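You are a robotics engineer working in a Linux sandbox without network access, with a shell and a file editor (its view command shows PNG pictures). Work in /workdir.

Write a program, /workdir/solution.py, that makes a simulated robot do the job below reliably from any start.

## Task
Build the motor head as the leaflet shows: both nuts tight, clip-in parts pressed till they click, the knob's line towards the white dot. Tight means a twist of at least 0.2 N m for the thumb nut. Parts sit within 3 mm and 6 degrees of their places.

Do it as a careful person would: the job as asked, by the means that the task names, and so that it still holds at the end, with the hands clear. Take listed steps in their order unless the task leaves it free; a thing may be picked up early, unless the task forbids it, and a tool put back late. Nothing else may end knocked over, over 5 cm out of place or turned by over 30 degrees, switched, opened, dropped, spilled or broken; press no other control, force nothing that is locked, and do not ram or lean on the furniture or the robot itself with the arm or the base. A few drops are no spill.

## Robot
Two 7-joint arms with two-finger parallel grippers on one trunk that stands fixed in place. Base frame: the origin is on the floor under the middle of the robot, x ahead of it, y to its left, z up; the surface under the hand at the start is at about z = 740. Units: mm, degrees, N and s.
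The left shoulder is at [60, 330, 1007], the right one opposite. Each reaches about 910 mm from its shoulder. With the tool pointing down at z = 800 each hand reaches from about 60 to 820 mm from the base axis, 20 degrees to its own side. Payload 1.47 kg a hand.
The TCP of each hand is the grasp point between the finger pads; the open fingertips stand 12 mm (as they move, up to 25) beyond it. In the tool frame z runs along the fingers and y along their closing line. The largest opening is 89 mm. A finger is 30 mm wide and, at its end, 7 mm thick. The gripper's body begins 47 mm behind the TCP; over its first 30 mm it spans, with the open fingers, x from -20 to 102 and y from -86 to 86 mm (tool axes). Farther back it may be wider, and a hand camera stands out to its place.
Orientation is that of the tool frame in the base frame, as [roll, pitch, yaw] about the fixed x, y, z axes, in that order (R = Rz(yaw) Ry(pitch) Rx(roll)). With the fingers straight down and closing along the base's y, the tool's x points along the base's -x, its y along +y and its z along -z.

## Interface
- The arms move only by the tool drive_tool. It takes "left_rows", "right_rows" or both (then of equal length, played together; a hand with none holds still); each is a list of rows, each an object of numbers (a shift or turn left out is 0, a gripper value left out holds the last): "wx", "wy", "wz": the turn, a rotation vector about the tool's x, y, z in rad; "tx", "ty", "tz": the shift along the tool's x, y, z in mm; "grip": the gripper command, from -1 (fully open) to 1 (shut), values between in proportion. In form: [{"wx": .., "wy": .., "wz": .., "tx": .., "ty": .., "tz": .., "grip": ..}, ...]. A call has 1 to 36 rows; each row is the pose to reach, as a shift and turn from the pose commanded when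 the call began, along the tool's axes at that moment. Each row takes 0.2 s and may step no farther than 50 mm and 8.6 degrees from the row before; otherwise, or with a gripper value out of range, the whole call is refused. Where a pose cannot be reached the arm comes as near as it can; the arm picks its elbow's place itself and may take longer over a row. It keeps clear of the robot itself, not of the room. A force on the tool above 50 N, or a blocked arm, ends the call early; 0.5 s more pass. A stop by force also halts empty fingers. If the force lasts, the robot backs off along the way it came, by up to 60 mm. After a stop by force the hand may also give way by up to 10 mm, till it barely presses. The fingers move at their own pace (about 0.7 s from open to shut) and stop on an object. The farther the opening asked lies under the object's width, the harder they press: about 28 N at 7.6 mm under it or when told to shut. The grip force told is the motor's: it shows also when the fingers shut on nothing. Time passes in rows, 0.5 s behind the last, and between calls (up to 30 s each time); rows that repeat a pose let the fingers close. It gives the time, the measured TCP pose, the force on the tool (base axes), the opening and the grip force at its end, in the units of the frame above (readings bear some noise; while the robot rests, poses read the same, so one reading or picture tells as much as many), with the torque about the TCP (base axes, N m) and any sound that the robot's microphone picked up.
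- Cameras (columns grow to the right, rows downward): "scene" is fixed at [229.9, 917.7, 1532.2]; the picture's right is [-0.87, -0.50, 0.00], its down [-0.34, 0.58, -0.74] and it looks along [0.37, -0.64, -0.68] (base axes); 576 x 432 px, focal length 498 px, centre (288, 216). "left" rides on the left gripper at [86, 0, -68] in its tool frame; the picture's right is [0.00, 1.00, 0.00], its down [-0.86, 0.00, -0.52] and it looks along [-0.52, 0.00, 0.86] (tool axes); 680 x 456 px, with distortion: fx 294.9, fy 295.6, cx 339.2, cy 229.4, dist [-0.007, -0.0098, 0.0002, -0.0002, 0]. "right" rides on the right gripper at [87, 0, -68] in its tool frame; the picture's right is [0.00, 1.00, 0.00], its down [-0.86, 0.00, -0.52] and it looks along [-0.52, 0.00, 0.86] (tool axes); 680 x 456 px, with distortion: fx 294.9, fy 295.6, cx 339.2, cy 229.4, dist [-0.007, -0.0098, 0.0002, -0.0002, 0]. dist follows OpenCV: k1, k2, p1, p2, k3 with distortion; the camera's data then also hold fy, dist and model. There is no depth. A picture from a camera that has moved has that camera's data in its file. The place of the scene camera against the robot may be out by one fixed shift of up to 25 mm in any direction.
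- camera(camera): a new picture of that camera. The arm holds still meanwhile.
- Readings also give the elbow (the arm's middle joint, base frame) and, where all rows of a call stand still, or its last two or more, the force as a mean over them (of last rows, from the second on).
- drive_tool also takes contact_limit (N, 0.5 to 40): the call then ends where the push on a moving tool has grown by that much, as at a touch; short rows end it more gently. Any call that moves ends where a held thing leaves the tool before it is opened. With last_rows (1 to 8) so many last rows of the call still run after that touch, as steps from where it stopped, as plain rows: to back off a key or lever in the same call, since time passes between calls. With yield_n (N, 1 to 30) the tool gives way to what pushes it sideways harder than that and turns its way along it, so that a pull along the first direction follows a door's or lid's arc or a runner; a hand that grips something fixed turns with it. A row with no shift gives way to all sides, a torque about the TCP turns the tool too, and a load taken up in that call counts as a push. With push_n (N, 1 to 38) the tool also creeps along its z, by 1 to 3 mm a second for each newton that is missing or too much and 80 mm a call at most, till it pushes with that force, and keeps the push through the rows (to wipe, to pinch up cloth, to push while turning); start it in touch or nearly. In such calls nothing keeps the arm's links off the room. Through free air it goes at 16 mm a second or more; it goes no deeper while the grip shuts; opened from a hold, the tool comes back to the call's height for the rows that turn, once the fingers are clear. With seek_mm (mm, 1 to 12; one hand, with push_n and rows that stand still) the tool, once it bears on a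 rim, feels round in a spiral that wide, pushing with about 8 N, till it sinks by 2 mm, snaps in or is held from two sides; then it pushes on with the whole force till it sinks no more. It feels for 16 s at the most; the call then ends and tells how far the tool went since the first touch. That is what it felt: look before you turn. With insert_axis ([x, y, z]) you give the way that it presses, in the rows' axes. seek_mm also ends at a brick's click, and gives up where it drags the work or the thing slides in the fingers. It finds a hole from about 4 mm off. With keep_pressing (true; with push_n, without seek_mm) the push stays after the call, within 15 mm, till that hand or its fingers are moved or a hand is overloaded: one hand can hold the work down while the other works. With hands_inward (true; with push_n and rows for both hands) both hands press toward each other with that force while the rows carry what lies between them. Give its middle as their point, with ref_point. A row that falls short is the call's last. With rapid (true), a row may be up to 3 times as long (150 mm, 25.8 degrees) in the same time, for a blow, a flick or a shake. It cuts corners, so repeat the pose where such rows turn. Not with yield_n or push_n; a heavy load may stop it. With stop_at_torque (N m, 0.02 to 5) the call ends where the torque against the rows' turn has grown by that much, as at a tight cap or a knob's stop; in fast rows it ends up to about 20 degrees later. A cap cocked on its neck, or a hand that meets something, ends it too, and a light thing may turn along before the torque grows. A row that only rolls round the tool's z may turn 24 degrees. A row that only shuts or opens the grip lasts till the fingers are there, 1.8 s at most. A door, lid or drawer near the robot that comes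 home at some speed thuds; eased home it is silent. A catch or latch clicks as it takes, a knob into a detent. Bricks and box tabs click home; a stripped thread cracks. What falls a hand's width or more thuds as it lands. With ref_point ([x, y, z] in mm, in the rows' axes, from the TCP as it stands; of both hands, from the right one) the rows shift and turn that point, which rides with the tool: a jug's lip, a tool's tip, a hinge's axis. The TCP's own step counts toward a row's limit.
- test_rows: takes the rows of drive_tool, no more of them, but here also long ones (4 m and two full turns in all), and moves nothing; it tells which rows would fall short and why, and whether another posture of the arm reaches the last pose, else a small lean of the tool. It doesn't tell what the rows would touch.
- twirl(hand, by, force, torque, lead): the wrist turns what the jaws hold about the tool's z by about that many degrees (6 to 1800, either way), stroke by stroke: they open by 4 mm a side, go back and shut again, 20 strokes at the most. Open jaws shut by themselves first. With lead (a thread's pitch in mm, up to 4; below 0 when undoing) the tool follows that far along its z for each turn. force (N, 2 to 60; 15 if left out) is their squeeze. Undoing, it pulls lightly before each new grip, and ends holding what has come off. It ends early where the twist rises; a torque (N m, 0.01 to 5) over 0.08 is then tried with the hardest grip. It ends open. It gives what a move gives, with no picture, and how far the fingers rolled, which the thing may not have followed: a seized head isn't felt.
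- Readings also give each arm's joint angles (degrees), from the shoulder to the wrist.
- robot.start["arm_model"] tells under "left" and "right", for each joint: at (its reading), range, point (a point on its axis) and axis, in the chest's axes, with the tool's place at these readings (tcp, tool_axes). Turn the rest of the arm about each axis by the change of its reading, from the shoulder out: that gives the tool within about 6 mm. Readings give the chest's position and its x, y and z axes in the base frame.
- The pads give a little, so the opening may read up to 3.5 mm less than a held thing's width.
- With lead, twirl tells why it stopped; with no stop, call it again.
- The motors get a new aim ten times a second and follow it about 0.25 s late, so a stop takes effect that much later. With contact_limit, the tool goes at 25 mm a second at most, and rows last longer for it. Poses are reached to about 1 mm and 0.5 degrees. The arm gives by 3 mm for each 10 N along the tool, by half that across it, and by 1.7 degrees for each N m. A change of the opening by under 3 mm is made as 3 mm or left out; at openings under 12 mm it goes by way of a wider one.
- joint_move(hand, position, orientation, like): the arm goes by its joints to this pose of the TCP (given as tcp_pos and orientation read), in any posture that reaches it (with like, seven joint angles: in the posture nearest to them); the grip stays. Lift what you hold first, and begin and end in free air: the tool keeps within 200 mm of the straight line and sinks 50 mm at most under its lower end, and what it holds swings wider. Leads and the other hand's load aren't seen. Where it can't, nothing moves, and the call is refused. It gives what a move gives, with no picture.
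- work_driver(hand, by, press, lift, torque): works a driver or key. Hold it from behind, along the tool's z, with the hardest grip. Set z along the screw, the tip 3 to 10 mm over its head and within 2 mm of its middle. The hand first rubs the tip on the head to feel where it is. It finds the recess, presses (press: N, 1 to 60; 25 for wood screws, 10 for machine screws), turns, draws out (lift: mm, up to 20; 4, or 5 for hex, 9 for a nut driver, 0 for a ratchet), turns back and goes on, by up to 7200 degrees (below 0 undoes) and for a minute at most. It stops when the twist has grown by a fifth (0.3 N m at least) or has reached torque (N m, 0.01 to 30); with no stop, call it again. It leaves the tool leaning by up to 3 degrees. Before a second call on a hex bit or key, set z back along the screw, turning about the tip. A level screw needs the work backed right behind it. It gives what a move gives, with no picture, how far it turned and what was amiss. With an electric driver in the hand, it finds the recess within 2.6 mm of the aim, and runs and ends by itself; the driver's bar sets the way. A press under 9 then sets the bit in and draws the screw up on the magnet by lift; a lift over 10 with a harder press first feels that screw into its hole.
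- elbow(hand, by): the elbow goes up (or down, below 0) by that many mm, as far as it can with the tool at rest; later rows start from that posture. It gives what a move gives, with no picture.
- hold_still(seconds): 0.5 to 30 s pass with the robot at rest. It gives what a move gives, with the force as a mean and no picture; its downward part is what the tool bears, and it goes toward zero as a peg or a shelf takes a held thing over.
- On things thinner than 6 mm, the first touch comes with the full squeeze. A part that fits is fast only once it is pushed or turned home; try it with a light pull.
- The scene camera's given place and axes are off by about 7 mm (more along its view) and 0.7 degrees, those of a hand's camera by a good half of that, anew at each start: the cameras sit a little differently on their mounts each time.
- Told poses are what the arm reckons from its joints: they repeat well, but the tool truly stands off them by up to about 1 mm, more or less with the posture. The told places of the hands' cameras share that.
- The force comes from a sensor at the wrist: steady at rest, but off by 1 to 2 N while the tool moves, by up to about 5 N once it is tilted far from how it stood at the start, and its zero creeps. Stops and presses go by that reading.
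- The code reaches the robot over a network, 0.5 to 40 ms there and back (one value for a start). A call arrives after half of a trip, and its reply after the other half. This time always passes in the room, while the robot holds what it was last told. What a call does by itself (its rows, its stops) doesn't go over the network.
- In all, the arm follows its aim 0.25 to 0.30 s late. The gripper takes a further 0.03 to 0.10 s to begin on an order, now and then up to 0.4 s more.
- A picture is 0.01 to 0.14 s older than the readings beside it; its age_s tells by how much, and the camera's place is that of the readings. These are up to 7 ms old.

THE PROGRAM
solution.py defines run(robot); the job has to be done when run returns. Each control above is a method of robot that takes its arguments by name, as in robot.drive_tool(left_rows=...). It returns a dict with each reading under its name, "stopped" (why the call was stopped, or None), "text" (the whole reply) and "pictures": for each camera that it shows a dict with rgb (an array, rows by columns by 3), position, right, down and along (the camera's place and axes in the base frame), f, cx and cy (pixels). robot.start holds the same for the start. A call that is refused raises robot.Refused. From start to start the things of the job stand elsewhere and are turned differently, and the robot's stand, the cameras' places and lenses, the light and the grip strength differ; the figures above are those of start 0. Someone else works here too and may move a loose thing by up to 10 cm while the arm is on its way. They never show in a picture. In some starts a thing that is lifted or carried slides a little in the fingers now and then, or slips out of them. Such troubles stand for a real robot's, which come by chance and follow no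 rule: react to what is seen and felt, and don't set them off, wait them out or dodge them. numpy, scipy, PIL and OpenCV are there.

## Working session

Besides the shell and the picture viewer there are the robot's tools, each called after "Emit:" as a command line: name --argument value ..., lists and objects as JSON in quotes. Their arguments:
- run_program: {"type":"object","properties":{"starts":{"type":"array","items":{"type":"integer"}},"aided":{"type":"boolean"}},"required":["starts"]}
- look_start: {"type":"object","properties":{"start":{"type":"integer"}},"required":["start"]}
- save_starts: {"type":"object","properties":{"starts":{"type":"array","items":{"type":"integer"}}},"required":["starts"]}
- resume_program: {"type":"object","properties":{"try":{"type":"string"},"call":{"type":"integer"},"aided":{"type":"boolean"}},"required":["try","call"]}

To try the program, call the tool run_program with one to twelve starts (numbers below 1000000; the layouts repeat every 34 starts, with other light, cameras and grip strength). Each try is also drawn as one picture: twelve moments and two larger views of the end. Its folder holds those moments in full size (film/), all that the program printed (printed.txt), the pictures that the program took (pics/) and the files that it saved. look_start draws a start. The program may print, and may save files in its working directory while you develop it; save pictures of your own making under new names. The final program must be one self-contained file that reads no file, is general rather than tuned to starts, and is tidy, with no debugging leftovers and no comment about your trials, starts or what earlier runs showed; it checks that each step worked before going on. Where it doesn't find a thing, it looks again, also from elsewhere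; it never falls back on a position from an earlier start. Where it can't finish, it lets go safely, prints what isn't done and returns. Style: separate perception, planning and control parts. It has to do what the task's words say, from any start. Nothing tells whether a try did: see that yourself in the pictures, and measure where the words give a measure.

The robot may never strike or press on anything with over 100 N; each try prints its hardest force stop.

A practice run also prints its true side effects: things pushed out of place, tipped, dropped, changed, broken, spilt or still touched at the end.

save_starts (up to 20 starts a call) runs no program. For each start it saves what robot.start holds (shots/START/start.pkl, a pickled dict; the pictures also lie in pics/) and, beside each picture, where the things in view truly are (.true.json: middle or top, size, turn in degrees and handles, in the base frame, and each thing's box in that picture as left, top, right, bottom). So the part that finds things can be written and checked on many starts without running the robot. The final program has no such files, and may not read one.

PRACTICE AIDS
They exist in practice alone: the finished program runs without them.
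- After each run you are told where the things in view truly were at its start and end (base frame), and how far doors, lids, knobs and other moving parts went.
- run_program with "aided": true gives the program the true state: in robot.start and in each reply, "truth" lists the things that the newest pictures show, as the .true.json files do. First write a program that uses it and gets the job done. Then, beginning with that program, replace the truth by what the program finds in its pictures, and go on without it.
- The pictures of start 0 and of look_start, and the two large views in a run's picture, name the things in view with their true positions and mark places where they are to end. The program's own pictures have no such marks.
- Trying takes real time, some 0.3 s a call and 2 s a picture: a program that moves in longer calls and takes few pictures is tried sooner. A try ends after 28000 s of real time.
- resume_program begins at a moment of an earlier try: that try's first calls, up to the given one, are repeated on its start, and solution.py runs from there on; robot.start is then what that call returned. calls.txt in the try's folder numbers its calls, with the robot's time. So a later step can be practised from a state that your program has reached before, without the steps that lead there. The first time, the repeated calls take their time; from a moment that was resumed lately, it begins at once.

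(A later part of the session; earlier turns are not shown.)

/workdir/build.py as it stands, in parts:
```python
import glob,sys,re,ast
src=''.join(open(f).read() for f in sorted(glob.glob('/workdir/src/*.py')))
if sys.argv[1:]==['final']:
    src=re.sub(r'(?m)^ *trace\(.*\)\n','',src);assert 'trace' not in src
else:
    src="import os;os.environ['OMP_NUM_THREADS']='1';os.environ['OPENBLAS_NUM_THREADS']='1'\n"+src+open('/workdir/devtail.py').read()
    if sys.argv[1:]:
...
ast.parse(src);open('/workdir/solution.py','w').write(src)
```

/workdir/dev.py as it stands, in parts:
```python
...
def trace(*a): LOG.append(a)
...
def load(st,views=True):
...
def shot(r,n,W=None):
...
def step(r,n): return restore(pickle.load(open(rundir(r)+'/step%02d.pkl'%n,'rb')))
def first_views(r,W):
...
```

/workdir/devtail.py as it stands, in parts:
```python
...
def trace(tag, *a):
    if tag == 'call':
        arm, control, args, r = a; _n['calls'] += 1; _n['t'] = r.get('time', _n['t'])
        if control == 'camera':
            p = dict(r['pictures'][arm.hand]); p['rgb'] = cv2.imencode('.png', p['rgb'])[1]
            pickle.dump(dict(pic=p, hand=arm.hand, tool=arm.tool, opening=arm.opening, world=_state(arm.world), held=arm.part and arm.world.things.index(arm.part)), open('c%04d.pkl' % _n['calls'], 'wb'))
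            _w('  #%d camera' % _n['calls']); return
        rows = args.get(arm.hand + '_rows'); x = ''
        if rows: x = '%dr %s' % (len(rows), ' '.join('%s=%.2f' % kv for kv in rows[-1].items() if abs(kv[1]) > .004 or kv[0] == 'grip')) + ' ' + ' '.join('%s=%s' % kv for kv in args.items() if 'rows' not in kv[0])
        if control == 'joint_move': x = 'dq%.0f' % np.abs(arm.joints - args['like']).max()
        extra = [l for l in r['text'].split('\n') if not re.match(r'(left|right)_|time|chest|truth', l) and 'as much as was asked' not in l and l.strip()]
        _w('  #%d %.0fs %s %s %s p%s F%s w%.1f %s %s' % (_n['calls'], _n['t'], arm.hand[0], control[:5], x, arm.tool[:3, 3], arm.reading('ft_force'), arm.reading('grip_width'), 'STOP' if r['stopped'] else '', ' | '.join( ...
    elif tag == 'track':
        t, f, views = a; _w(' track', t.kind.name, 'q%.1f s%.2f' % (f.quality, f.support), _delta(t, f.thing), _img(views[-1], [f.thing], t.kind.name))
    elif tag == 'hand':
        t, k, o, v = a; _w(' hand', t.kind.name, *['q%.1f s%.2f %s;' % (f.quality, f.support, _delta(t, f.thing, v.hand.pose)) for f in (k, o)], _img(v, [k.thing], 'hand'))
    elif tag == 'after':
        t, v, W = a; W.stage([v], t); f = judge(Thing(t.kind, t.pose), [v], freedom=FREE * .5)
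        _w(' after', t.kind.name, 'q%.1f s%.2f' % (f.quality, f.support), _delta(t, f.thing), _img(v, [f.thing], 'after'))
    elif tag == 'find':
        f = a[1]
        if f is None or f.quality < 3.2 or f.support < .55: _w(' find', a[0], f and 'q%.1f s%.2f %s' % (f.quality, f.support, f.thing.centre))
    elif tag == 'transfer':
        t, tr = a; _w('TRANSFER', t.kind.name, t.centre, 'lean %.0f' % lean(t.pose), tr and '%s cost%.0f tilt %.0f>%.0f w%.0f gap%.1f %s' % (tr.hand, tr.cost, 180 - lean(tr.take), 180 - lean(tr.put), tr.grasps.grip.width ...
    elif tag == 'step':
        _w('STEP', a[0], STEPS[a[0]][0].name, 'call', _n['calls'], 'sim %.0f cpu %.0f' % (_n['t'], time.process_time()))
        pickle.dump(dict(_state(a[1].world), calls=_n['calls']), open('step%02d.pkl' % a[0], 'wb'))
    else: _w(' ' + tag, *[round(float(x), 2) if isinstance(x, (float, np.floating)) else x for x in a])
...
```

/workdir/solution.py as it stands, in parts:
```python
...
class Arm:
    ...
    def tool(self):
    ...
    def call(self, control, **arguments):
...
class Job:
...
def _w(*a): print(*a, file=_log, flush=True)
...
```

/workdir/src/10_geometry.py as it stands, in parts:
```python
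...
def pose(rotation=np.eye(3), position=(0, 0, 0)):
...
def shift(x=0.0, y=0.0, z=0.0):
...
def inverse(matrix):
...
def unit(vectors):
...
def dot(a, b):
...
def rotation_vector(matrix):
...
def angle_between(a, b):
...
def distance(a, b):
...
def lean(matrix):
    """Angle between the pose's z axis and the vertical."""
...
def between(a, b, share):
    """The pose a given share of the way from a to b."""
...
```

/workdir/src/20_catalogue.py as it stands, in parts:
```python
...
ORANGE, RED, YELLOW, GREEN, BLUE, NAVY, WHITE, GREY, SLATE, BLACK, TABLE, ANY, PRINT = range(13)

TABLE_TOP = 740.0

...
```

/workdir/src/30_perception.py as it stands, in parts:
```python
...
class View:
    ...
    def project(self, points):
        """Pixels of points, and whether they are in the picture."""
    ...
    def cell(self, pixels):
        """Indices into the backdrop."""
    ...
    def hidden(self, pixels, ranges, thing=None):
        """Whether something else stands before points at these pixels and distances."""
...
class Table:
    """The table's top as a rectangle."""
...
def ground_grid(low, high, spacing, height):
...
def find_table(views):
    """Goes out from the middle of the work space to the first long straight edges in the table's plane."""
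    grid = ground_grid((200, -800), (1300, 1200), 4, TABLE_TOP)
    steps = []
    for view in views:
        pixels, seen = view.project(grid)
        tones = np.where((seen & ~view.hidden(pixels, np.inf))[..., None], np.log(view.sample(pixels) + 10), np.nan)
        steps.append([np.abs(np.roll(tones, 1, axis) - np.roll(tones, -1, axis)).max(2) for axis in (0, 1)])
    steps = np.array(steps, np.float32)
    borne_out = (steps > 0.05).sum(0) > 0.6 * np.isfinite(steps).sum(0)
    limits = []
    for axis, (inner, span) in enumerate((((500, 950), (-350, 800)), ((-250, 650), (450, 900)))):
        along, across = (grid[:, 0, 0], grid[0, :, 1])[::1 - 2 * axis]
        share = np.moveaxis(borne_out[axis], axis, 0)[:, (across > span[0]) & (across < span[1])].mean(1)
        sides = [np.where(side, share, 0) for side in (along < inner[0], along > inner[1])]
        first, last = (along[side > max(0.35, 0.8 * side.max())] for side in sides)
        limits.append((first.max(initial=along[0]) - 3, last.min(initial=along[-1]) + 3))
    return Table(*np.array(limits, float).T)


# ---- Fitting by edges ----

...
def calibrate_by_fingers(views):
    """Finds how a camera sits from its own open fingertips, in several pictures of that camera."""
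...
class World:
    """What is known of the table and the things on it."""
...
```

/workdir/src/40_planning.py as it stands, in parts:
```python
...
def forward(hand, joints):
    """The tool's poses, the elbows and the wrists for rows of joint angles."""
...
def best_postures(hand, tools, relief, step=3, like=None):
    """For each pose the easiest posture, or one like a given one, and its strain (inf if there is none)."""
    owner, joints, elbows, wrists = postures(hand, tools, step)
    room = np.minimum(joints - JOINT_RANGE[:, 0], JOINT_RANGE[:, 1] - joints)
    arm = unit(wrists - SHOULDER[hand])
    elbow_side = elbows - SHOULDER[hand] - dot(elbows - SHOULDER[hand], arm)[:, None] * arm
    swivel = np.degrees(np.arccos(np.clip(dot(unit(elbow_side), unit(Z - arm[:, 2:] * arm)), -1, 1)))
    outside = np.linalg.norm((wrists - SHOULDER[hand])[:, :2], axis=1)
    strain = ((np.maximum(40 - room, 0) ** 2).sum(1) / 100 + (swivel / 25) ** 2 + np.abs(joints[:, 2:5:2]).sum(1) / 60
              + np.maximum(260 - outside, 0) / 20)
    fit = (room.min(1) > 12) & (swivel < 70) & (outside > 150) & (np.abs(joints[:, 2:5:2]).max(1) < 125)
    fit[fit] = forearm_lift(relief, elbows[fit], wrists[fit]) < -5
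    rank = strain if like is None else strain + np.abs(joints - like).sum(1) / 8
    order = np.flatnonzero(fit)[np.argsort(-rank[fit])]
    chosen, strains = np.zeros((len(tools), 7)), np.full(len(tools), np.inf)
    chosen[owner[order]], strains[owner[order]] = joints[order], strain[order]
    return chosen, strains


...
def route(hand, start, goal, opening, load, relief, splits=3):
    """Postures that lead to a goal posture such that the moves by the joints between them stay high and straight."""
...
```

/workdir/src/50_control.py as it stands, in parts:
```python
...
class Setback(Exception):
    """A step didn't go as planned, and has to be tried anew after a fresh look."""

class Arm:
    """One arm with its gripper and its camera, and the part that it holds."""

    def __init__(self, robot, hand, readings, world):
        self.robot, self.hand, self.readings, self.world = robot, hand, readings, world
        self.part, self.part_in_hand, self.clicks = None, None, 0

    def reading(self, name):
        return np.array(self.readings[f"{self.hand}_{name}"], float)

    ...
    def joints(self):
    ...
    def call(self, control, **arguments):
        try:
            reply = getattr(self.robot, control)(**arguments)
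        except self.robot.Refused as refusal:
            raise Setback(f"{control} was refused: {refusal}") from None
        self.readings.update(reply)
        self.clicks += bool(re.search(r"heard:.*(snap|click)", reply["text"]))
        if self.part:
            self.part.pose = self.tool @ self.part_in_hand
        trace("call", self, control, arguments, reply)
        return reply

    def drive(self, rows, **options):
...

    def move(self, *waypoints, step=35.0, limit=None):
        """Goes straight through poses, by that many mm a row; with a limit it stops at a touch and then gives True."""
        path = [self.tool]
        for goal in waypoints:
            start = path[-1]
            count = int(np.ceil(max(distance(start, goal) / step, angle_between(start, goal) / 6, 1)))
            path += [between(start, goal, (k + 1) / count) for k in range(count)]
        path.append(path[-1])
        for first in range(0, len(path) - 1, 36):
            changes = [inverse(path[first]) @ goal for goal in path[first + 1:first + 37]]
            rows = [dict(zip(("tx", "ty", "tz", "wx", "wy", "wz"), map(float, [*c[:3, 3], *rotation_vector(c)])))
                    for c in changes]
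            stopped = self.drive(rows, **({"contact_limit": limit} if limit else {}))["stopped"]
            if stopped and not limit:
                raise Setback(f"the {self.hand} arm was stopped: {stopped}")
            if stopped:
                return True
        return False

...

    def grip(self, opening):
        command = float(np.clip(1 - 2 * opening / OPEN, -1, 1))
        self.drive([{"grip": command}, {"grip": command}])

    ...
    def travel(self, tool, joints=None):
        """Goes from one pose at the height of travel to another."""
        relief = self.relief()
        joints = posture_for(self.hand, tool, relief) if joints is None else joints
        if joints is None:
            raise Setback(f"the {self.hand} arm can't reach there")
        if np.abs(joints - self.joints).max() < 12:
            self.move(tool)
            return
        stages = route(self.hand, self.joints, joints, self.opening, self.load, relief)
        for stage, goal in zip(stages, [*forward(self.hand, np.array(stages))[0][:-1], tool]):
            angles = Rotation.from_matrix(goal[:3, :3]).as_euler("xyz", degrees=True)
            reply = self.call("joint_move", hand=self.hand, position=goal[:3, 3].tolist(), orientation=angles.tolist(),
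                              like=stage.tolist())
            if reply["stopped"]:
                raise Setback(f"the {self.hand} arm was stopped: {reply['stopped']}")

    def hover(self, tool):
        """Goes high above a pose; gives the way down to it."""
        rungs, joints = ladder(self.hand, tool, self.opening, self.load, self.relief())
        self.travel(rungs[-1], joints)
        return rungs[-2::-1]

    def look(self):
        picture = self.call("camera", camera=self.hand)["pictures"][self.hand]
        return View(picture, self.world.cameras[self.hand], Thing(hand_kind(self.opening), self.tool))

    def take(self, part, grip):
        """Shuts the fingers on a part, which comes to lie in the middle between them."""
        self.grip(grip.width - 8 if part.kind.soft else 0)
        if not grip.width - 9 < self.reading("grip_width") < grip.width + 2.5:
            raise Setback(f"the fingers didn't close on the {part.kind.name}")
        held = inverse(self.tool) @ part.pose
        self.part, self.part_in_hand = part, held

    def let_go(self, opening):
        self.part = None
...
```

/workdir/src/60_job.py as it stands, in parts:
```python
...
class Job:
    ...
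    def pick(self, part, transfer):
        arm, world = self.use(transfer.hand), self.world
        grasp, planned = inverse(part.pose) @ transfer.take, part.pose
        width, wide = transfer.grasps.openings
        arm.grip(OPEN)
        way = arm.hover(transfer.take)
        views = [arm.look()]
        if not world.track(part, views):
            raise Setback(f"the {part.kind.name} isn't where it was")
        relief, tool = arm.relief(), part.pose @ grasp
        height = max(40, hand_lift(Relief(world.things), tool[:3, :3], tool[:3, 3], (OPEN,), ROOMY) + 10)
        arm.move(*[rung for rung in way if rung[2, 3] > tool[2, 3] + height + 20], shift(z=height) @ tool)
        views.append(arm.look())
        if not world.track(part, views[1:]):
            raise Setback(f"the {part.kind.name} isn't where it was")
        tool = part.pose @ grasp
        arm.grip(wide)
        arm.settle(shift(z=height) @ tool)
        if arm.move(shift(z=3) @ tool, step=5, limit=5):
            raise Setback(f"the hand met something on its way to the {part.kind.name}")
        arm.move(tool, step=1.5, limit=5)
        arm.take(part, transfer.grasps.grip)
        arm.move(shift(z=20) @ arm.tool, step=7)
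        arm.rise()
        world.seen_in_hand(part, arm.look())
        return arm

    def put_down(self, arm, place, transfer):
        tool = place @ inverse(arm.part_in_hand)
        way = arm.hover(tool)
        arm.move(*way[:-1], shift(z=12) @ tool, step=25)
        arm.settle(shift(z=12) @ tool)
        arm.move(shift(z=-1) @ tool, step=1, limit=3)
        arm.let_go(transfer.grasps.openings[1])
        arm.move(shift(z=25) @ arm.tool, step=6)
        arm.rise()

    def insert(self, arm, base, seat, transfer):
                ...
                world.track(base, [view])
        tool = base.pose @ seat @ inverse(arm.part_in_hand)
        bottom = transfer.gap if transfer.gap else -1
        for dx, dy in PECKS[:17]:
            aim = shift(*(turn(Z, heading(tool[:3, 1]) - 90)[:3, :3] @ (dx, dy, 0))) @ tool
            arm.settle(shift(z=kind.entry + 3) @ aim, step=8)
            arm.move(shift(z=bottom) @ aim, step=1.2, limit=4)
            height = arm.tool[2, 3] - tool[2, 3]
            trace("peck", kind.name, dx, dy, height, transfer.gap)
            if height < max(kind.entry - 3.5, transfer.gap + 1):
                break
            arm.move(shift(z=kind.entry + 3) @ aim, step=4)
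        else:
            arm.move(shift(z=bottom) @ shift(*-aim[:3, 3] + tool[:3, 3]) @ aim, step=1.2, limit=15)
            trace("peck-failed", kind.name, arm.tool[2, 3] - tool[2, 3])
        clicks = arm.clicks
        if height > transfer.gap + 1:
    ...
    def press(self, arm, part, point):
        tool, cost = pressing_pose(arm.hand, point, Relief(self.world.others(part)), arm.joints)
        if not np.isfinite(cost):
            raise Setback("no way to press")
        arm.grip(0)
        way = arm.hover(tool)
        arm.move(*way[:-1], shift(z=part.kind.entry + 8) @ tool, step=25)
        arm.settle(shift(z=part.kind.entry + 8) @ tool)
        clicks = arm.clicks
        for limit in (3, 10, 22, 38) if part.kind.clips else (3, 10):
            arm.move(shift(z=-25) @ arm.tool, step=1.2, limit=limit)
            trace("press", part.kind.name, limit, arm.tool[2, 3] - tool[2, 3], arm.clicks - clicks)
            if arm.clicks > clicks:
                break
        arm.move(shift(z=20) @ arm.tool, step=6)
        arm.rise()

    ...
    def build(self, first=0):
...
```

```bash
cd /workdir && ./py - <<'E'
from dev import *
def info(a,b):
    a,b=np.array(a,float),np.array(b,float)
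    T=forward('left',a+np.linspace(0,1,21)[:,None]*(b-a))[0];g=T[:,2,:3];z=T[:,:3,2]
    ang=lambda u,v:np.degrees(np.arccos(np.clip(u@v,-1,1)))
    print('tilt %.0f>%.0f'%(180-lean(T[0]),180-lean(T[-1])),'g change %.1f max %.1f'%(ang(g[0],g[-1]),ang(g,g[0]).max()),'z change %.0f'%ang(z[0],z[-1]),'rot %.0f'%angle_between(T[0],T[-1]),'sink %.0f'%(T[[0,-1],2,3].min()-T[:,2,3].min()),T[-1,:3,3])
base=[-11.2,-2.2,-1.5,133.2,-12.5,15.6,-53.6]
print('ok');info([-10.49,1.14,-6.54,121.48,-23.33,51.13,-101.],base)
for q in ([-11.73,9.09,2.35,142.19,-15.29,-10,8],[-11.73,9.09,2.35,142.19,-15.29,-31.8,-52]): info(base,q)
info([-21.46,7.51,-6.1,114.24,23.42,49.81,108.],[-28.19,-1.23,2.59,133.98,-36.7,8.45,89.])
print('ref')
for q in ([-11.73,9.09,2.35,142.19,-15.29,-31.8,8],[-11.73,9.09,2.35,142.19,-15.29,-20,8],[-11.73,9.09,2.35,137,-15.29,-31.8,8],[-11.73,9.09,2.35,110,-15.29,-45,8]): info(base,q)
info([-28.19,-1.23,2.59,133.98,-36.7,8.45,89.],[-38.36,7.24,3.75,142.5,-66.5,-42.18,32.])
E
```

```text
ok
tilt 20>34 g change 44.2 max 44.2 z change 30 rot 59 sink 2 [596.63 449.37 971.26]
tilt 34>38 g change 38.4 max 38.4 z change 9 rot 57 sink 0 [598.65 386.96 878.16]
tilt 34>60 g change 27.1 max 27.1 z change 29 rot 29 sink 4 [637.56 373.42 966.71]
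tilt 20>41 g change 56.0 max 56.0 z change 36 rot 83 sink 5 [574.11 550.58 975.06]
ref
tilt 34>60 g change 54.8 max 54.8 z change 29 rot 64 sink 4 [637.56 373.42 966.71]
tilt 34>48 g change 45.6 max 45.6 z change 18 rot 59 sink 0 [620.72 380.68 916.88]
tilt 34>65 g change 58.3 max 58.3 z change 34 rot 66 sink 0 [ 664.28  378.14 1011.33]
tilt 34>105 g change 89.1 max 89.1 z change 73 rot 90 sink 0 [ 708.44  378.52 1323.38]
tilt 41>60 g change 39.9 max 39.9 z change 39 rot 84 sink 2 [563.83 430.19 966.8 ]
```

```bash
cd /workdir && ./py build.py && cat >> solution.py <<'E'

def run(robot):
    job=Job(robot);arm=job.arms['left']
    arm.call('hold_still',seconds=.5);g0=forward('left',np.array([-10.49,1.14,-6.54,121.48,-23.33,51.13,-101.]))[0][2,:3]
    ang=lambda u,v:np.degrees(np.arccos(np.clip(u@v,-1,1))).round()
    def jm(q,like=True):
        T=forward('left',np.array(q,float))[0];i=('tilt',ang(T[2,:3],-Z),'dg',ang(T[2,:3],arm.tool[2,:3]),'dg0',ang(T[2,:3],g0),'rot',round(angle_between(T,arm.tool)))
        try:
            arm.call('joint_move',hand='left',position=T[:3,3].tolist(),orientation=Rotation.from_matrix(T[:3,:3]).as_euler('xyz',degrees=True).tolist(),**(dict(like=list(map(float,q))) if like else {}))
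            _w('ok',q,*i,np.abs(arm.joints-q).max().round());return True
        except Setback as e:
            _w('REF',q,*i)
    base=[-8,-2,-4,133,-14,15,-52.]
    for q7 in (-30,-10,30,60,110):
        if jm([-12,9,2,142,-15,-32,q7]): jm(base)
    for q in ([-12,9,2,142,-15,-10,8],[-12,9,2,142,-15,-20,8],[-12,9,2,142,-15,-32,8],[-12,9,2,142,-15,-10,8],base,[-12,20,2,90,0,70,0],[-12,20,2,90,0,10,0],[-12,20,2,90,0,70,0],[-12,20,2,90,0,120,0],[-12,20,2,90,0,10,0],[-12,20,2,90,0,70,0],[-12,20,2,90,0,-10,0],[-12,20,2,90,0,70,0],[-12,20,2,90,0,70,150],[-12,20,2,90,0,70,-150]): jm(q)
E
```

```text
(no output)
```

Emit:
resume_program --try "runs/015_start36" --call 47 --aided true

```text
start 36: the program ran to its end; ended at 123 s after 22 calls; force stops 0; side effects: mh post0 is still touched; picture: runs/020_start36/film.png
truly, at the start (base frame, mm): head deck middle [656.0, 230.0, 818.0], turned -90.0 degrees; motor gasket middle [827.0, -218.0, 745.0], turned 112.0 degrees; built motor middle [718.0, -28.0, 796.0], turned -84.0 degrees; motor mount middle [473.0, 93.0, 747.0], turned -50.0 degrees; exhaust filter middle [598.0, -124.0, 770.0], turned 180.0 degrees; head cover middle [712.0, 591.0, 814.0], turned -83.0 degrees; air filter pad middle [532.0, 467.0, 747.0], turned -159.0 degrees; silencer block middle [592.0, 11.0, 773.0], turned 68.0 degrees; silencer block middle [690.0, -272.0, 773.0], turned -148.0 degrees; cord post middle [521.0, 550.0, 749.0], turned 82.0 degrees; cord post middle [440.0, 501.0, 749.0], turned 47.0 degrees; speed board middle [598.0, -187.0, 748.0], turned 175.0 degrees; round capacitor middle [440.0, 215.0, 751.0], turned 24.0 degrees; square relay middle [678.0, -204.0, 751.0], turned -123.0 degrees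; thumb nut middle [433.0, 283.0, 749.0], turned -90.0 degrees; thumb nut middle [455.0, -221.0, 749.0], turned -79.0 degrees
truly, at the end (base frame, mm): head deck middle [656.0, 230.0, 818.0], turned -90.0 degrees; motor gasket middle [827.0, -218.0, 745.0], turned 112.0 degrees; built motor middle [718.0, -28.0, 796.0], turned -84.0 degrees; motor mount middle [473.0, 93.0, 747.0], turned -50.0 degrees; exhaust filter middle [598.0, -124.0, 770.0], turned 180.0 degrees; head cover middle [712.0, 591.0, 814.0], turned -83.0 degrees; air filter pad middle [532.0, 467.0, 747.0], turned -159.0 degrees; silencer block middle [592.0, 11.0, 773.0], turned 68.0 degrees; silencer block middle [690.0, -272.0, 773.0], turned -148.0 degrees; cord post middle [633.0, 437.0, 946.0], turned 42.0 degrees; cord post middle [440.0, 501.0, 749.0], turned 47.0 degrees; speed board middle [598.0, -187.0, 748.0], turned 175.0 degrees; round capacitor middle [440.0, 215.0, 751.0], turned 24.0 degrees; square relay middle [678.0, -204.0, 751.0], turned -123.0 degrees; thumb nut middle [433.0, 283.0, 749.0], turned -90.0 degrees; thumb nut middle [455.0, -221.0, 749.0], turned -79.0 degrees
```

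```bash
cd /workdir && grep -v '^  #' runs/020_start36/log.txt | cut -c1-250
```

```text
ok [-12, 9, 2, 142, -15, -32, -30] tilt 60.0 dg 35.0 dg0 77.0 rot 36 2.0
ok [-8, -2, -4, 133, -14, 15, -52.0] tilt 35.0 dg 35.0 dg0 45.0 rot 35 6.0
REF [-12, 9, 2, 142, -15, -32, -10] tilt 60.0 dg 45.0 dg0 80.0 rot 49
REF [-12, 9, 2, 142, -15, -32, 30] tilt 60.0 dg 67.0 dg0 79.0 rot 85
REF [-12, 9, 2, 142, -15, -32, 60] tilt 60.0 dg 82.0 dg0 74.0 rot 113
REF [-12, 9, 2, 142, -15, -32, 110] tilt 60.0 dg 95.0 dg0 58.0 rot 161
ok [-12, 9, 2, 142, -15, -10, 8] tilt 39.0 dg 39.0 dg0 59.0 rot 58 4.0
ok [-12, 9, 2, 142, -15, -20, 8] tilt 49.0 dg 10.0 dg0 69.0 rot 10 5.0
ok [-12, 9, 2, 142, -15, -32, 8] tilt 60.0 dg 12.0 dg0 80.0 rot 12 5.0
ok [-12, 9, 2, 142, -15, -10, 8] tilt 39.0 dg 22.0 dg0 59.0 rot 22 4.0
ok [-8, -2, -4, 133, -14, 15, -52.0] tilt 35.0 dg 39.0 dg0 45.0 rot 58 4.0
ok [-12, 20, 2, 90, 0, 70, 0] tilt 1.0 dg 35.0 dg0 20.0 rot 71 2.0
ok [-12, 20, 2, 90, 0, 10, 0] tilt 60.0 dg 60.0 dg0 80.0 rot 60 2.0
ok [-12, 20, 2, 90, 0, 70, 0] tilt 1.0 dg 60.0 dg0 20.0 rot 60 3.0
ok [-12, 20, 2, 90, 0, 120, 0] tilt 50.0 dg 50.0 dg0 30.0 rot 50 3.0
ok [-12, 20, 2, 90, 0, 10, 0] tilt 60.0 dg 110.0 dg0 80.0 rot 110 1.0
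ok [-12, 20, 2, 90, 0, 70, 0] tilt 1.0 dg 60.0 dg0 20.0 rot 60 2.0
ok [-12, 20, 2, 90, 0, -10, 0] tilt 80.0 dg 80.0 dg0 100.0 rot 80 3.0
ok [-12, 20, 2, 90, 0, 70, 0] tilt 1.0 dg 80.0 dg0 20.0 rot 80 3.0
ok [-12, 20, 2, 90, 0, 70, 150] tilt 1.0 dg 1.0 dg0 20.0 rot 150 4.0
ok [-12, 20, 2, 90, 0, 70, -150] tilt 1.0 dg 1.0 dg0 20.0 rot 60 1.0
```

```bash
cd /workdir && ./py - <<'E'
from dev import *
def info(a,b):
    a,b=np.array(a,float),np.array(b,float);s=np.linspace(0,1,21)
    T,E,Wr=forward('left',a+s[:,None]*(b-a));S=np.array([between(T[0],T[-1],k) for k in s])
    ang=lambda u,v:np.degrees(np.arccos(np.clip(dot(u,v),-1,1)))
    g=T[:,2,:3];ex=(ang(g,g[0])+ang(g,g[-1])-ang(g[0],g[-1])).max()
    print('slerp %.0f g %.0f z %.0f excess %.1f line %.0f'%(max(angle_between(x,y) for x,y in zip(T,S)),ang(g,S[:,2,:3]).max(),ang(T[:,:3,2],S[:,:3,2]).max(),ex,np.linalg.norm(T[:,:3,3]-S[:,:3,3],axis=1).max()),'dq',np.abs(b-a).max(),'endz',T[-1,2,3].round())
base=[-11.2,-2.2,-1.5,133.2,-12.5,15.6,-53.6]
print('ok');info([-10.49,1.14,-6.54,121.48,-23.33,51.13,-101.],base)
for q in ([-11.73,9.09,2.35,142.19,-15.29,-10,8],[-11.73,9.09,2.35,142.19,-15.29,-31.8,-52],[-12,9,2,142,-15,-32,-30],[-12,20,2,90,0,70,0]): info(base,q)
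info([-21.46,7.51,-6.1,114.24,23.42,49.81,108.],[-28.19,-1.23,2.59,133.98,-36.7,8.45,89.])
print('ref')
for q in ([-11.73,9.09,2.35,142.19,-15.29,-31.8,8],[-11.73,9.09,2.35,142.19,-15.29,-20,8],[-11.73,9.09,2.35,137,-15.29,-31.8,8],[-11.73,9.09,2.35,110,-15.29,-45,8],[-12,9,2,142,-15,-32,-10]): info(base,q)
info([-28.19,-1.23,2.59,133.98,-36.7,8.45,89.],[-38.36,7.24,3.75,142.5,-66.5,-42.18,32.])
E
```

```text
ok
slerp 3 g 3 z 3 excess 1.9 line 11 dq 47.4 endz 971.0
slerp 2 g 2 z 2 excess 1.2 line 6 dq 61.6 endz 878.0
slerp 1 g 1 z 1 excess 0.0 line 14 dq 47.4 endz 967.0
slerp 2 g 2 z 2 excess 0.3 line 14 dq 47.6 endz 970.0
slerp 3 g 3 z 2 excess 2.9 line 20 dq 54.4 endz 973.0
slerp 6 g 3 z 5 excess 2.0 line 47 dq 60.120000000000005 endz 975.0
ref
slerp 5 g 4 z 5 excess 1.8 line 14 dq 61.6 endz 967.0
slerp 3 g 3 z 3 excess 1.5 line 9 dq 61.6 endz 917.0
slerp 5 g 4 z 5 excess 1.9 line 14 dq 61.6 endz 1011.0
slerp 11 g 5 z 11 excess 1.1 line 53 dq 61.6 endz 1323.0
slerp 3 g 3 z 3 excess 0.9 line 14 dq 47.6 endz 970.0
slerp 4 g 4 z 3 excess 0.5 line 26 dq 57.0 endz 967.0
```

```bash
cd /workdir
python - <<'E'
s=open('src/50_control.py').read()
s=s.replace('''        self.part, self.part_in_hand, self.clicks = None, None, 0
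''','''        self.part, self.part_in_hand, self.clicks = None, None, 0
        self.aim = self.tool
''')
a=s.index('    def move(self');b=s.index('    def grip(self')
s=s[:a]+'''    def arrive(self, aim):
        """Notes the commanded pose, about which the measured one scatters, unless the tool stands well off it."""
        tool = self.tool
        self.aim = pose(aim[:3, :3] if angle_between(aim, tool) < 0.45 else tool[:3, :3],
                        aim[:3, 3] if distance(aim, tool) < 1.1 else tool[:3, 3])

    def move(self, *waypoints, step=35.0, limit=None):
        """Goes straight through poses, by that many mm a row; with a limit it stops at a touch and then gives True."""
        path = [self.aim]
        for goal in waypoints:
            start = path[-1]
            count = int(np.ceil(max(distance(start, goal) / step, angle_between(start, goal) / 6, 1)))
            path += [between(start, goal, (k + 1) / count) for k in range(count)]
        path.append(path[-1])
        for first in range(0, len(path) - 1, 36):
            leg = path[first:first + 37]
            changes = [inverse(leg[0]) @ goal for goal in leg[1:]]
            rows = [dict(zip(("tx", "ty", "tz", "wx", "wy", "wz"), map(float, [*c[:3, 3], *rotation_vector(c)])))
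                    for c in changes]
            stopped = self.drive(rows, **({"contact_limit": limit} if limit else {}))["stopped"]
            if stopped:
                way = unit(leg[-1][:3, 3] - leg[0][:3, 3])
                self.aim = leg[-1] if limit else self.tool
                self.aim = shift(*way * dot(way, self.tool[:3, 3] - self.aim[:3, 3])) @ self.aim
                if not limit:
                    raise Setback(f"the {self.hand} arm was stopped: {stopped}")
                return True
        self.arrive(path[-1])
        return False

    def settle(self, goal, step=20.0):
        """Goes to a pose, and makes up for what it is still off."""
        for _ in range(3):
            if distance(self.aim, goal) < 0.2 and angle_between(self.aim, goal) < 0.1:
                return
            self.move(goal, step=step)
        if distance(self.tool, goal) > 2.5 or angle_between(self.tool, goal) > 1.5:
            raise Setback(f"the {self.hand} arm fell short")

'''+s[b:]
a=s.index('        if np.abs(joints - self.joints).max() < 12');b=s.index('    def hover(self')
s=s[:a]+'''        stages = route(self.hand, self.joints, joints, self.opening, self.load, relief)
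        for stage, goal in zip(stages, [*forward(self.hand, np.array(stages))[0][:-1], tool]):
            self.swing(goal, stage)

    def swing(self, tool, joints, splits=3):
        """One move by the joints. It is made in halves where the wrist is about straight, or where it is refused."""
        change, bends = np.abs(joints - self.joints), (joints[5], self.joints[5])
        if change.max() < 8 or not splits:
            self.move(tool)
            return
        if splits == 1 or change[4:].max() < 36 or min(bends) > 20 or max(bends) < -20:
            angles = Rotation.from_matrix(tool[:3, :3]).as_euler("xyz", degrees=True)
            try:
                stopped = self.call("joint_move", hand=self.hand, position=tool[:3, 3].tolist(),
                                    orientation=angles.tolist(), like=joints.tolist())["stopped"]
            except Refusal:
                pass
            else:
                self.arrive(tool)
                if stopped:
                    raise Setback(f"the {self.hand} arm was stopped: {stopped}")
                return
        middle = (self.joints + joints) / 2
        self.swing(forward(self.hand, middle)[0], middle, splits - 1)
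        self.swing(tool, joints, splits - 1)

'''+s[b:]
s=s.replace('''class Arm:
''','''class Refusal(Setback):
    """The robot refused a move."""


class Arm:
''').replace('raise Setback(f"{control} was refused: {refusal}") from None','trace("REFUSED", control, refusal)\n            raise Refusal(f"{control} was refused: {refusal}") from None')
open('src/50_control.py','w').write(s)
s=open('src/60_job.py').read()
s=s.replace("shift(z=20) @ arm.tool","shift(z=20) @ arm.aim").replace("shift(z=25) @ arm.tool","shift(z=25) @ arm.aim").replace("shift(z=-25) @ arm.tool","shift(z=-25) @ arm.aim")
s=s.replace('''                    break
        arm.let_go''','''                    break
            arm.aim = arm.tool
        arm.let_go''')
s=s.replace('trace("peck", kind.name, dx, dy, height, transfer.gap)','trace("peck", kind.name, dx, dy, height, transfer.gap, (arm.tool - tool)[:2, 3])')
open('src/60_job.py','w').write(s)
s=open('src/40_planning.py').read()
s=s.replace("              + np.maximum(260 - outside, 0) / 20)","              + np.maximum(260 - outside, 0) / 20 + np.clip(15 - joints[:, 5], 0, 20) / 8)")
open('src/40_planning.py','w').write(s)
s=open('devtail.py').read()
s=s.replace("if not re.match(r'(left|right)_|time|chest|truth', l)","if not re.match(r'(left|right)[_ ]|time|chest|truth', l)")
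open('devtail.py','w').write(s)
E
rm -f v/*.png; ./py - <<'E'
from dev import *
W=World();V=first_views('015_start36',W)
for c in W.cameras.values(): calibrate_by_fingers([v for v in V if v.camera is c])
W.stage(V)
grid = ground_grid((200, -800), (1300, 1200), 4, TABLE_TOP);votes=np.zeros(grid.shape[:2]);n=votes.copy()
for v in V:
    p,s=v.project(grid);s&=~v.hidden(p,np.inf);votes+=s*(v.colours[v.cell(p)]==TABLE);n+=s
im=(255*votes/np.maximum(n,1)).astype(np.uint8);cv2.imwrite('v/a.png',cv2.resize(np.dstack([im,im,np.where(n>0,im,120).astype(np.uint8)])[::-1,::-1],None,fx=2,fy=2))
print(find_table(V))
for st in range(34,68):
    t=load(st,False).table;print(st,t.low,t.high,end=' | ')
E
```

```text
Table(low=array([ 425., -443.]), high=array([1183.,  667.]))
34 [ 373. -495.] [1127.  859.] | 35 [ 425. -595.] [1183.  755.] | 36 [ 425. -443.] [1183.  903.] | 37 [ 373. -495.] [1139.  855.] | 38 [ 377. -391.] [1147.  955.] | 39 [ 377. -491.] [1139.  855.] | 40 [ 377. -495.] [1135.  855.] | 41 [ 377. -395.] [1143.  951.] | 42 [ 377. -491.] [1139.  855.] | 43 [ 377. -395.] [1139.  955.] | 44 [ 373. -395.] [1135.  951.] | 45 [ 377. -543.] [1143.  807.] | 46 [ 377. -495.] [1147.  855.] | 47 [ 373. -447.] [1131.  903.] | 48 [ 425. -443.] [1195.  907.] | 49 [ 377. -495.] [1135.  855.] | 50 [ 373. -491.] [1139.  851.] | 51 [ 425. -443.] [1187.  911.] | 52 [ 425. -395.] [1183.  955.] | 53 [ 373. -495.] [1139.  859.] | 54 [ 373. -443.] [1143.  903.] | 55 [ 425. -547.] [1199.  803.] | 56 [ 373. -591.] [1139.  755.] | 57 [ 373. -395.] [1139.  955.] | 58 [ 377. -491.] [1135.  855.] | 59 [ 377. -495.] [1143.  855.] | 60 [ 377. -395.] [1143.  955.] | 61 [ 425. -547.] [1191.  803.] | 62 [ 425. -443.] [1191.  903.] | 63 [ 377. -491.] [1139.  855.] | 64 [ 425. -491.] [1199.  859.] | 65 [ 373.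 -395.] [1135.  755.] | 66 [ 425. -499.] [1175.  855.] | 67 [ 373. -595.] [1139.  755.] | 
```

View /workdir/v/a.png

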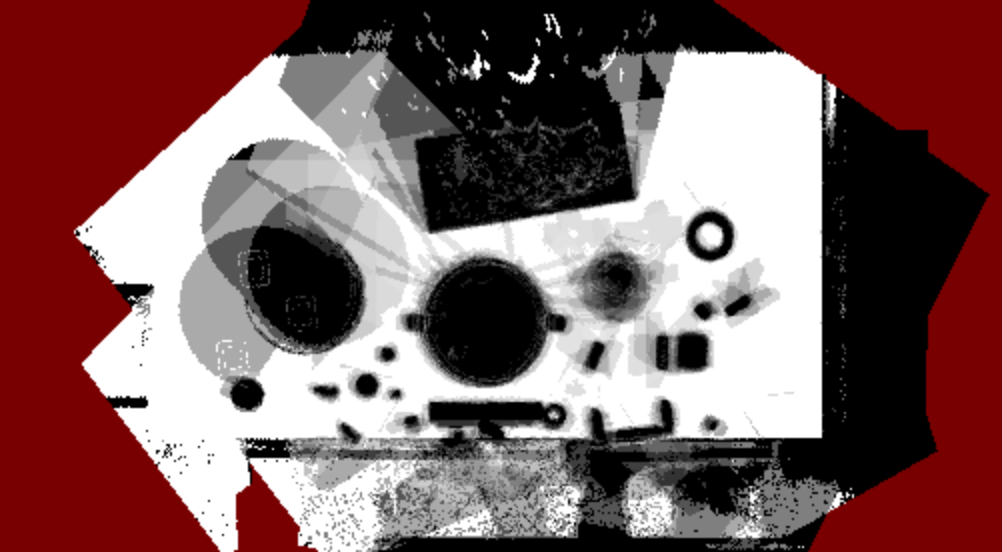

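```bash
cd /workdir && python - <<'E'
s=open('src/30_perception.py').read()
a=s.index('    limits = []\n');b=s.index('# ---- Fitting by edges')
s=s[:a]+'''    xs, ys = grid[:, 0, 0], grid[0, :, 1]
    across = borne_out[0][:, (ys > -350) & (ys < 750)].mean(1)
    front, back = (xs[side > max(0.35, 0.8 * side.max())] for side in (across * (xs < 500), across * (xs > 950)))
    along = ndimage.uniform_filter1d(borne_out[1][(xs > 450) & (xs < 900)].mean(0), 3)
    right = ys[(along + np.interp(ys + TABLE_WIDTH, ys, along, right=-1)).argmax()]
    return Table(np.array([front.max(initial=xs[0]) - 3, right]), np.array([back.min(initial=xs[-1]), right + TABLE_WIDTH]))


'''+s[b:]
s=s.replace('"""Goes out from the middle of the work space to the first long straight edges in the table\'s plane."""','"""Finds the table\'s borders as long straight edges in its plane, on which the pictures agree."""')
open('src/30_perception.py','w').write(s)
s=open('src/20_catalogue.py').read()
s=s.replace("TABLE_TOP = 740.0","TABLE_TOP, TABLE_WIDTH = 740.0, 1350.0")
open('src/20_catalogue.py','w').write(s)
E
./py build.py; ./py - <<'E'
from dev import *
W=World();V=first_views('015_start36',W)
for c in W.cameras.values(): calibrate_by_fingers([v for v in V if v.camera is c])
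W.stage(V);print(find_table(V))
for st in range(34,68):
    W,V,_=load(st);t=find_table(V)
    if np.abs(t.low-W.table.low).max()>8: print(st,t,W.table)
E
```

```text
Table(low=array([ 425., -448.]), high=array([1180.,  902.]))
```

Emit:
run_program --starts '[36,38]' --aided true

```text
start 36: the program ran to its end; ended at 1550 s after 738 calls; force stops 0; side effects: mh knob is still touched; picture: runs/021_start36/film.png
truly, at the start (base frame, mm): head deck middle [656.0, 230.0, 818.0], turned -90.0 degrees; motor gasket middle [827.0, -218.0, 745.0], turned 112.0 degrees; built motor middle [718.0, -28.0, 796.0], turned -84.0 degrees; motor mount middle [473.0, 93.0, 747.0], turned -50.0 degrees; exhaust filter middle [598.0, -124.0, 770.0], turned 180.0 degrees; head cover middle [712.0, 591.0, 814.0], turned -83.0 degrees; air filter pad middle [532.0, 467.0, 747.0], turned -159.0 degrees; silencer block middle [592.0, 11.0, 773.0], turned 68.0 degrees; silencer block middle [690.0, -272.0, 773.0], turned -148.0 degrees; cord post middle [521.0, 550.0, 749.0], turned 82.0 degrees; cord post middle [440.0, 501.0, 749.0], turned 47.0 degrees; speed board middle [598.0, -187.0, 748.0], turned 175.0 degrees; round capacitor middle [440.0, 215.0, 751.0], turned 24.0 degrees; square relay middle [678.0, -204.0, 751.0], turned -123.0 degrees; thumb nut middle [433.0, 283.0, 749.0], turned -90.0 degrees; thumb nut middle [455.0, -221.0, 749.0], turned -79.0 degrees
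truly, at the end (base frame, mm): head deck middle [657.0, 231.0, 818.0], turned -90.0 degrees; motor gasket middle [657.0, 231.0, 757.0], turned 91.0 degrees; built motor middle [718.0, -28.0, 796.0], turned -84.0 degrees; motor mount middle [656.0, 230.0, 755.0], turned -119.0 degrees; head cover middle [657.0, 231.0, 822.0], turned -89.0 degrees; air filter pad middle [532.0, 467.0, 747.0], turned -159.0 degrees; silencer block middle [656.0, 316.0, 781.0], turned 90.0 degrees; silencer block middle [658.0, 145.0, 781.0], turned -90.0 degrees; cord post middle [658.0, 87.0, 765.0], turned 120.0 degrees; thumb nut middle [718.0, 170.0, 889.0], turned 102.0 degrees; red rocker middle [597.0, 272.0, 878.0], turned 91.0 degrees; pilot lens middle [579.0, 230.0, 881.0], turned -180.0 degrees; speed knob middle [599.0, 185.0, 903.0], turned -88.0 degrees; air grille middle [513.0, 706.0, 747.0], turned -3.0 degrees; clip-in handle middle [462.0, -63.0, 753.0], turned -83.0 degrees; leaflet middle [963.0, 153.0, 873.0], turned -81.0 degrees
4 relay no way to press
8 gasket no way to press
9 motor the motor isn't where it was
16 knob the left arm fell short

start 38: the program ran to its end; ended at 1752 s after 904 calls; force stops 0; side effects: none; picture: runs/021_start38/film.png
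truly, at the start (base frame, mm): head deck middle [592.0, 282.0, 818.0], turned -86.0 degrees; motor gasket middle [799.0, -130.0, 745.0], turned 112.0 degrees; built motor middle [700.0, 25.0, 796.0], turned -82.0 degrees; motor mount middle [549.0, -230.0, 747.0], turned -133.0 degrees; exhaust filter middle [521.0, -119.0, 770.0], turned -170.0 degrees; head cover middle [633.0, 714.0, 814.0], turned -176.0 degrees; air filter pad middle [501.0, 496.0, 747.0], turned 2.0 degrees; silencer block middle [489.0, -49.0, 773.0], turned -26.0 degrees; silencer block middle [627.0, -240.0, 773.0], turned -111.0 degrees; cord post middle [648.0, 542.0, 749.0], turned -21.0 degrees; cord post middle [581.0, 520.0, 749.0], turned -30.0 degrees; speed board middle [580.0, -18.0, 748.0], turned -80.0 degrees; round capacitor middle [503.0, 73.0, 751.0], turned 124.0 degrees; square relay middle [419.0, -158.0, 751.0], turned -150.0 degrees; thumb nut middle [418.0, 115.0, 749.0], turned -167.0 degrees; thumb nut middle [624.0, -129.0, 749.0], turned 46.0 degrees
truly, at the end (base frame, mm): head deck middle [592.0, 282.0, 818.0], turned -86.0 degrees; head cover middle [591.0, 283.0, 822.0], turned -87.0 degrees; air filter pad middle [590.0, 283.0, 887.0], turned 89.0 degrees; cord post middle [602.0, 139.0, 765.0], turned -113.0 degrees; cord post middle [582.0, 426.0, 765.0], turned 6.0 degrees; thumb nut middle [649.0, 347.0, 889.0], turned 39.0 degrees; thumb nut middle [657.0, 226.0, 889.0], turned -174.0 degrees; red rocker middle [529.0, 321.0, 878.0], turned -86.0 degrees; pilot lens middle [514.0, 279.0, 880.0], turned -147.0 degrees; speed knob middle [536.0, 236.0, 889.0], turned -91.0 degrees; air grille middle [591.0, 283.0, 894.0], turned -149.0 degrees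; clip-in handle middle [594.0, 281.0, 912.0], turned 92.0 degrees
8 gasket no way to press
```

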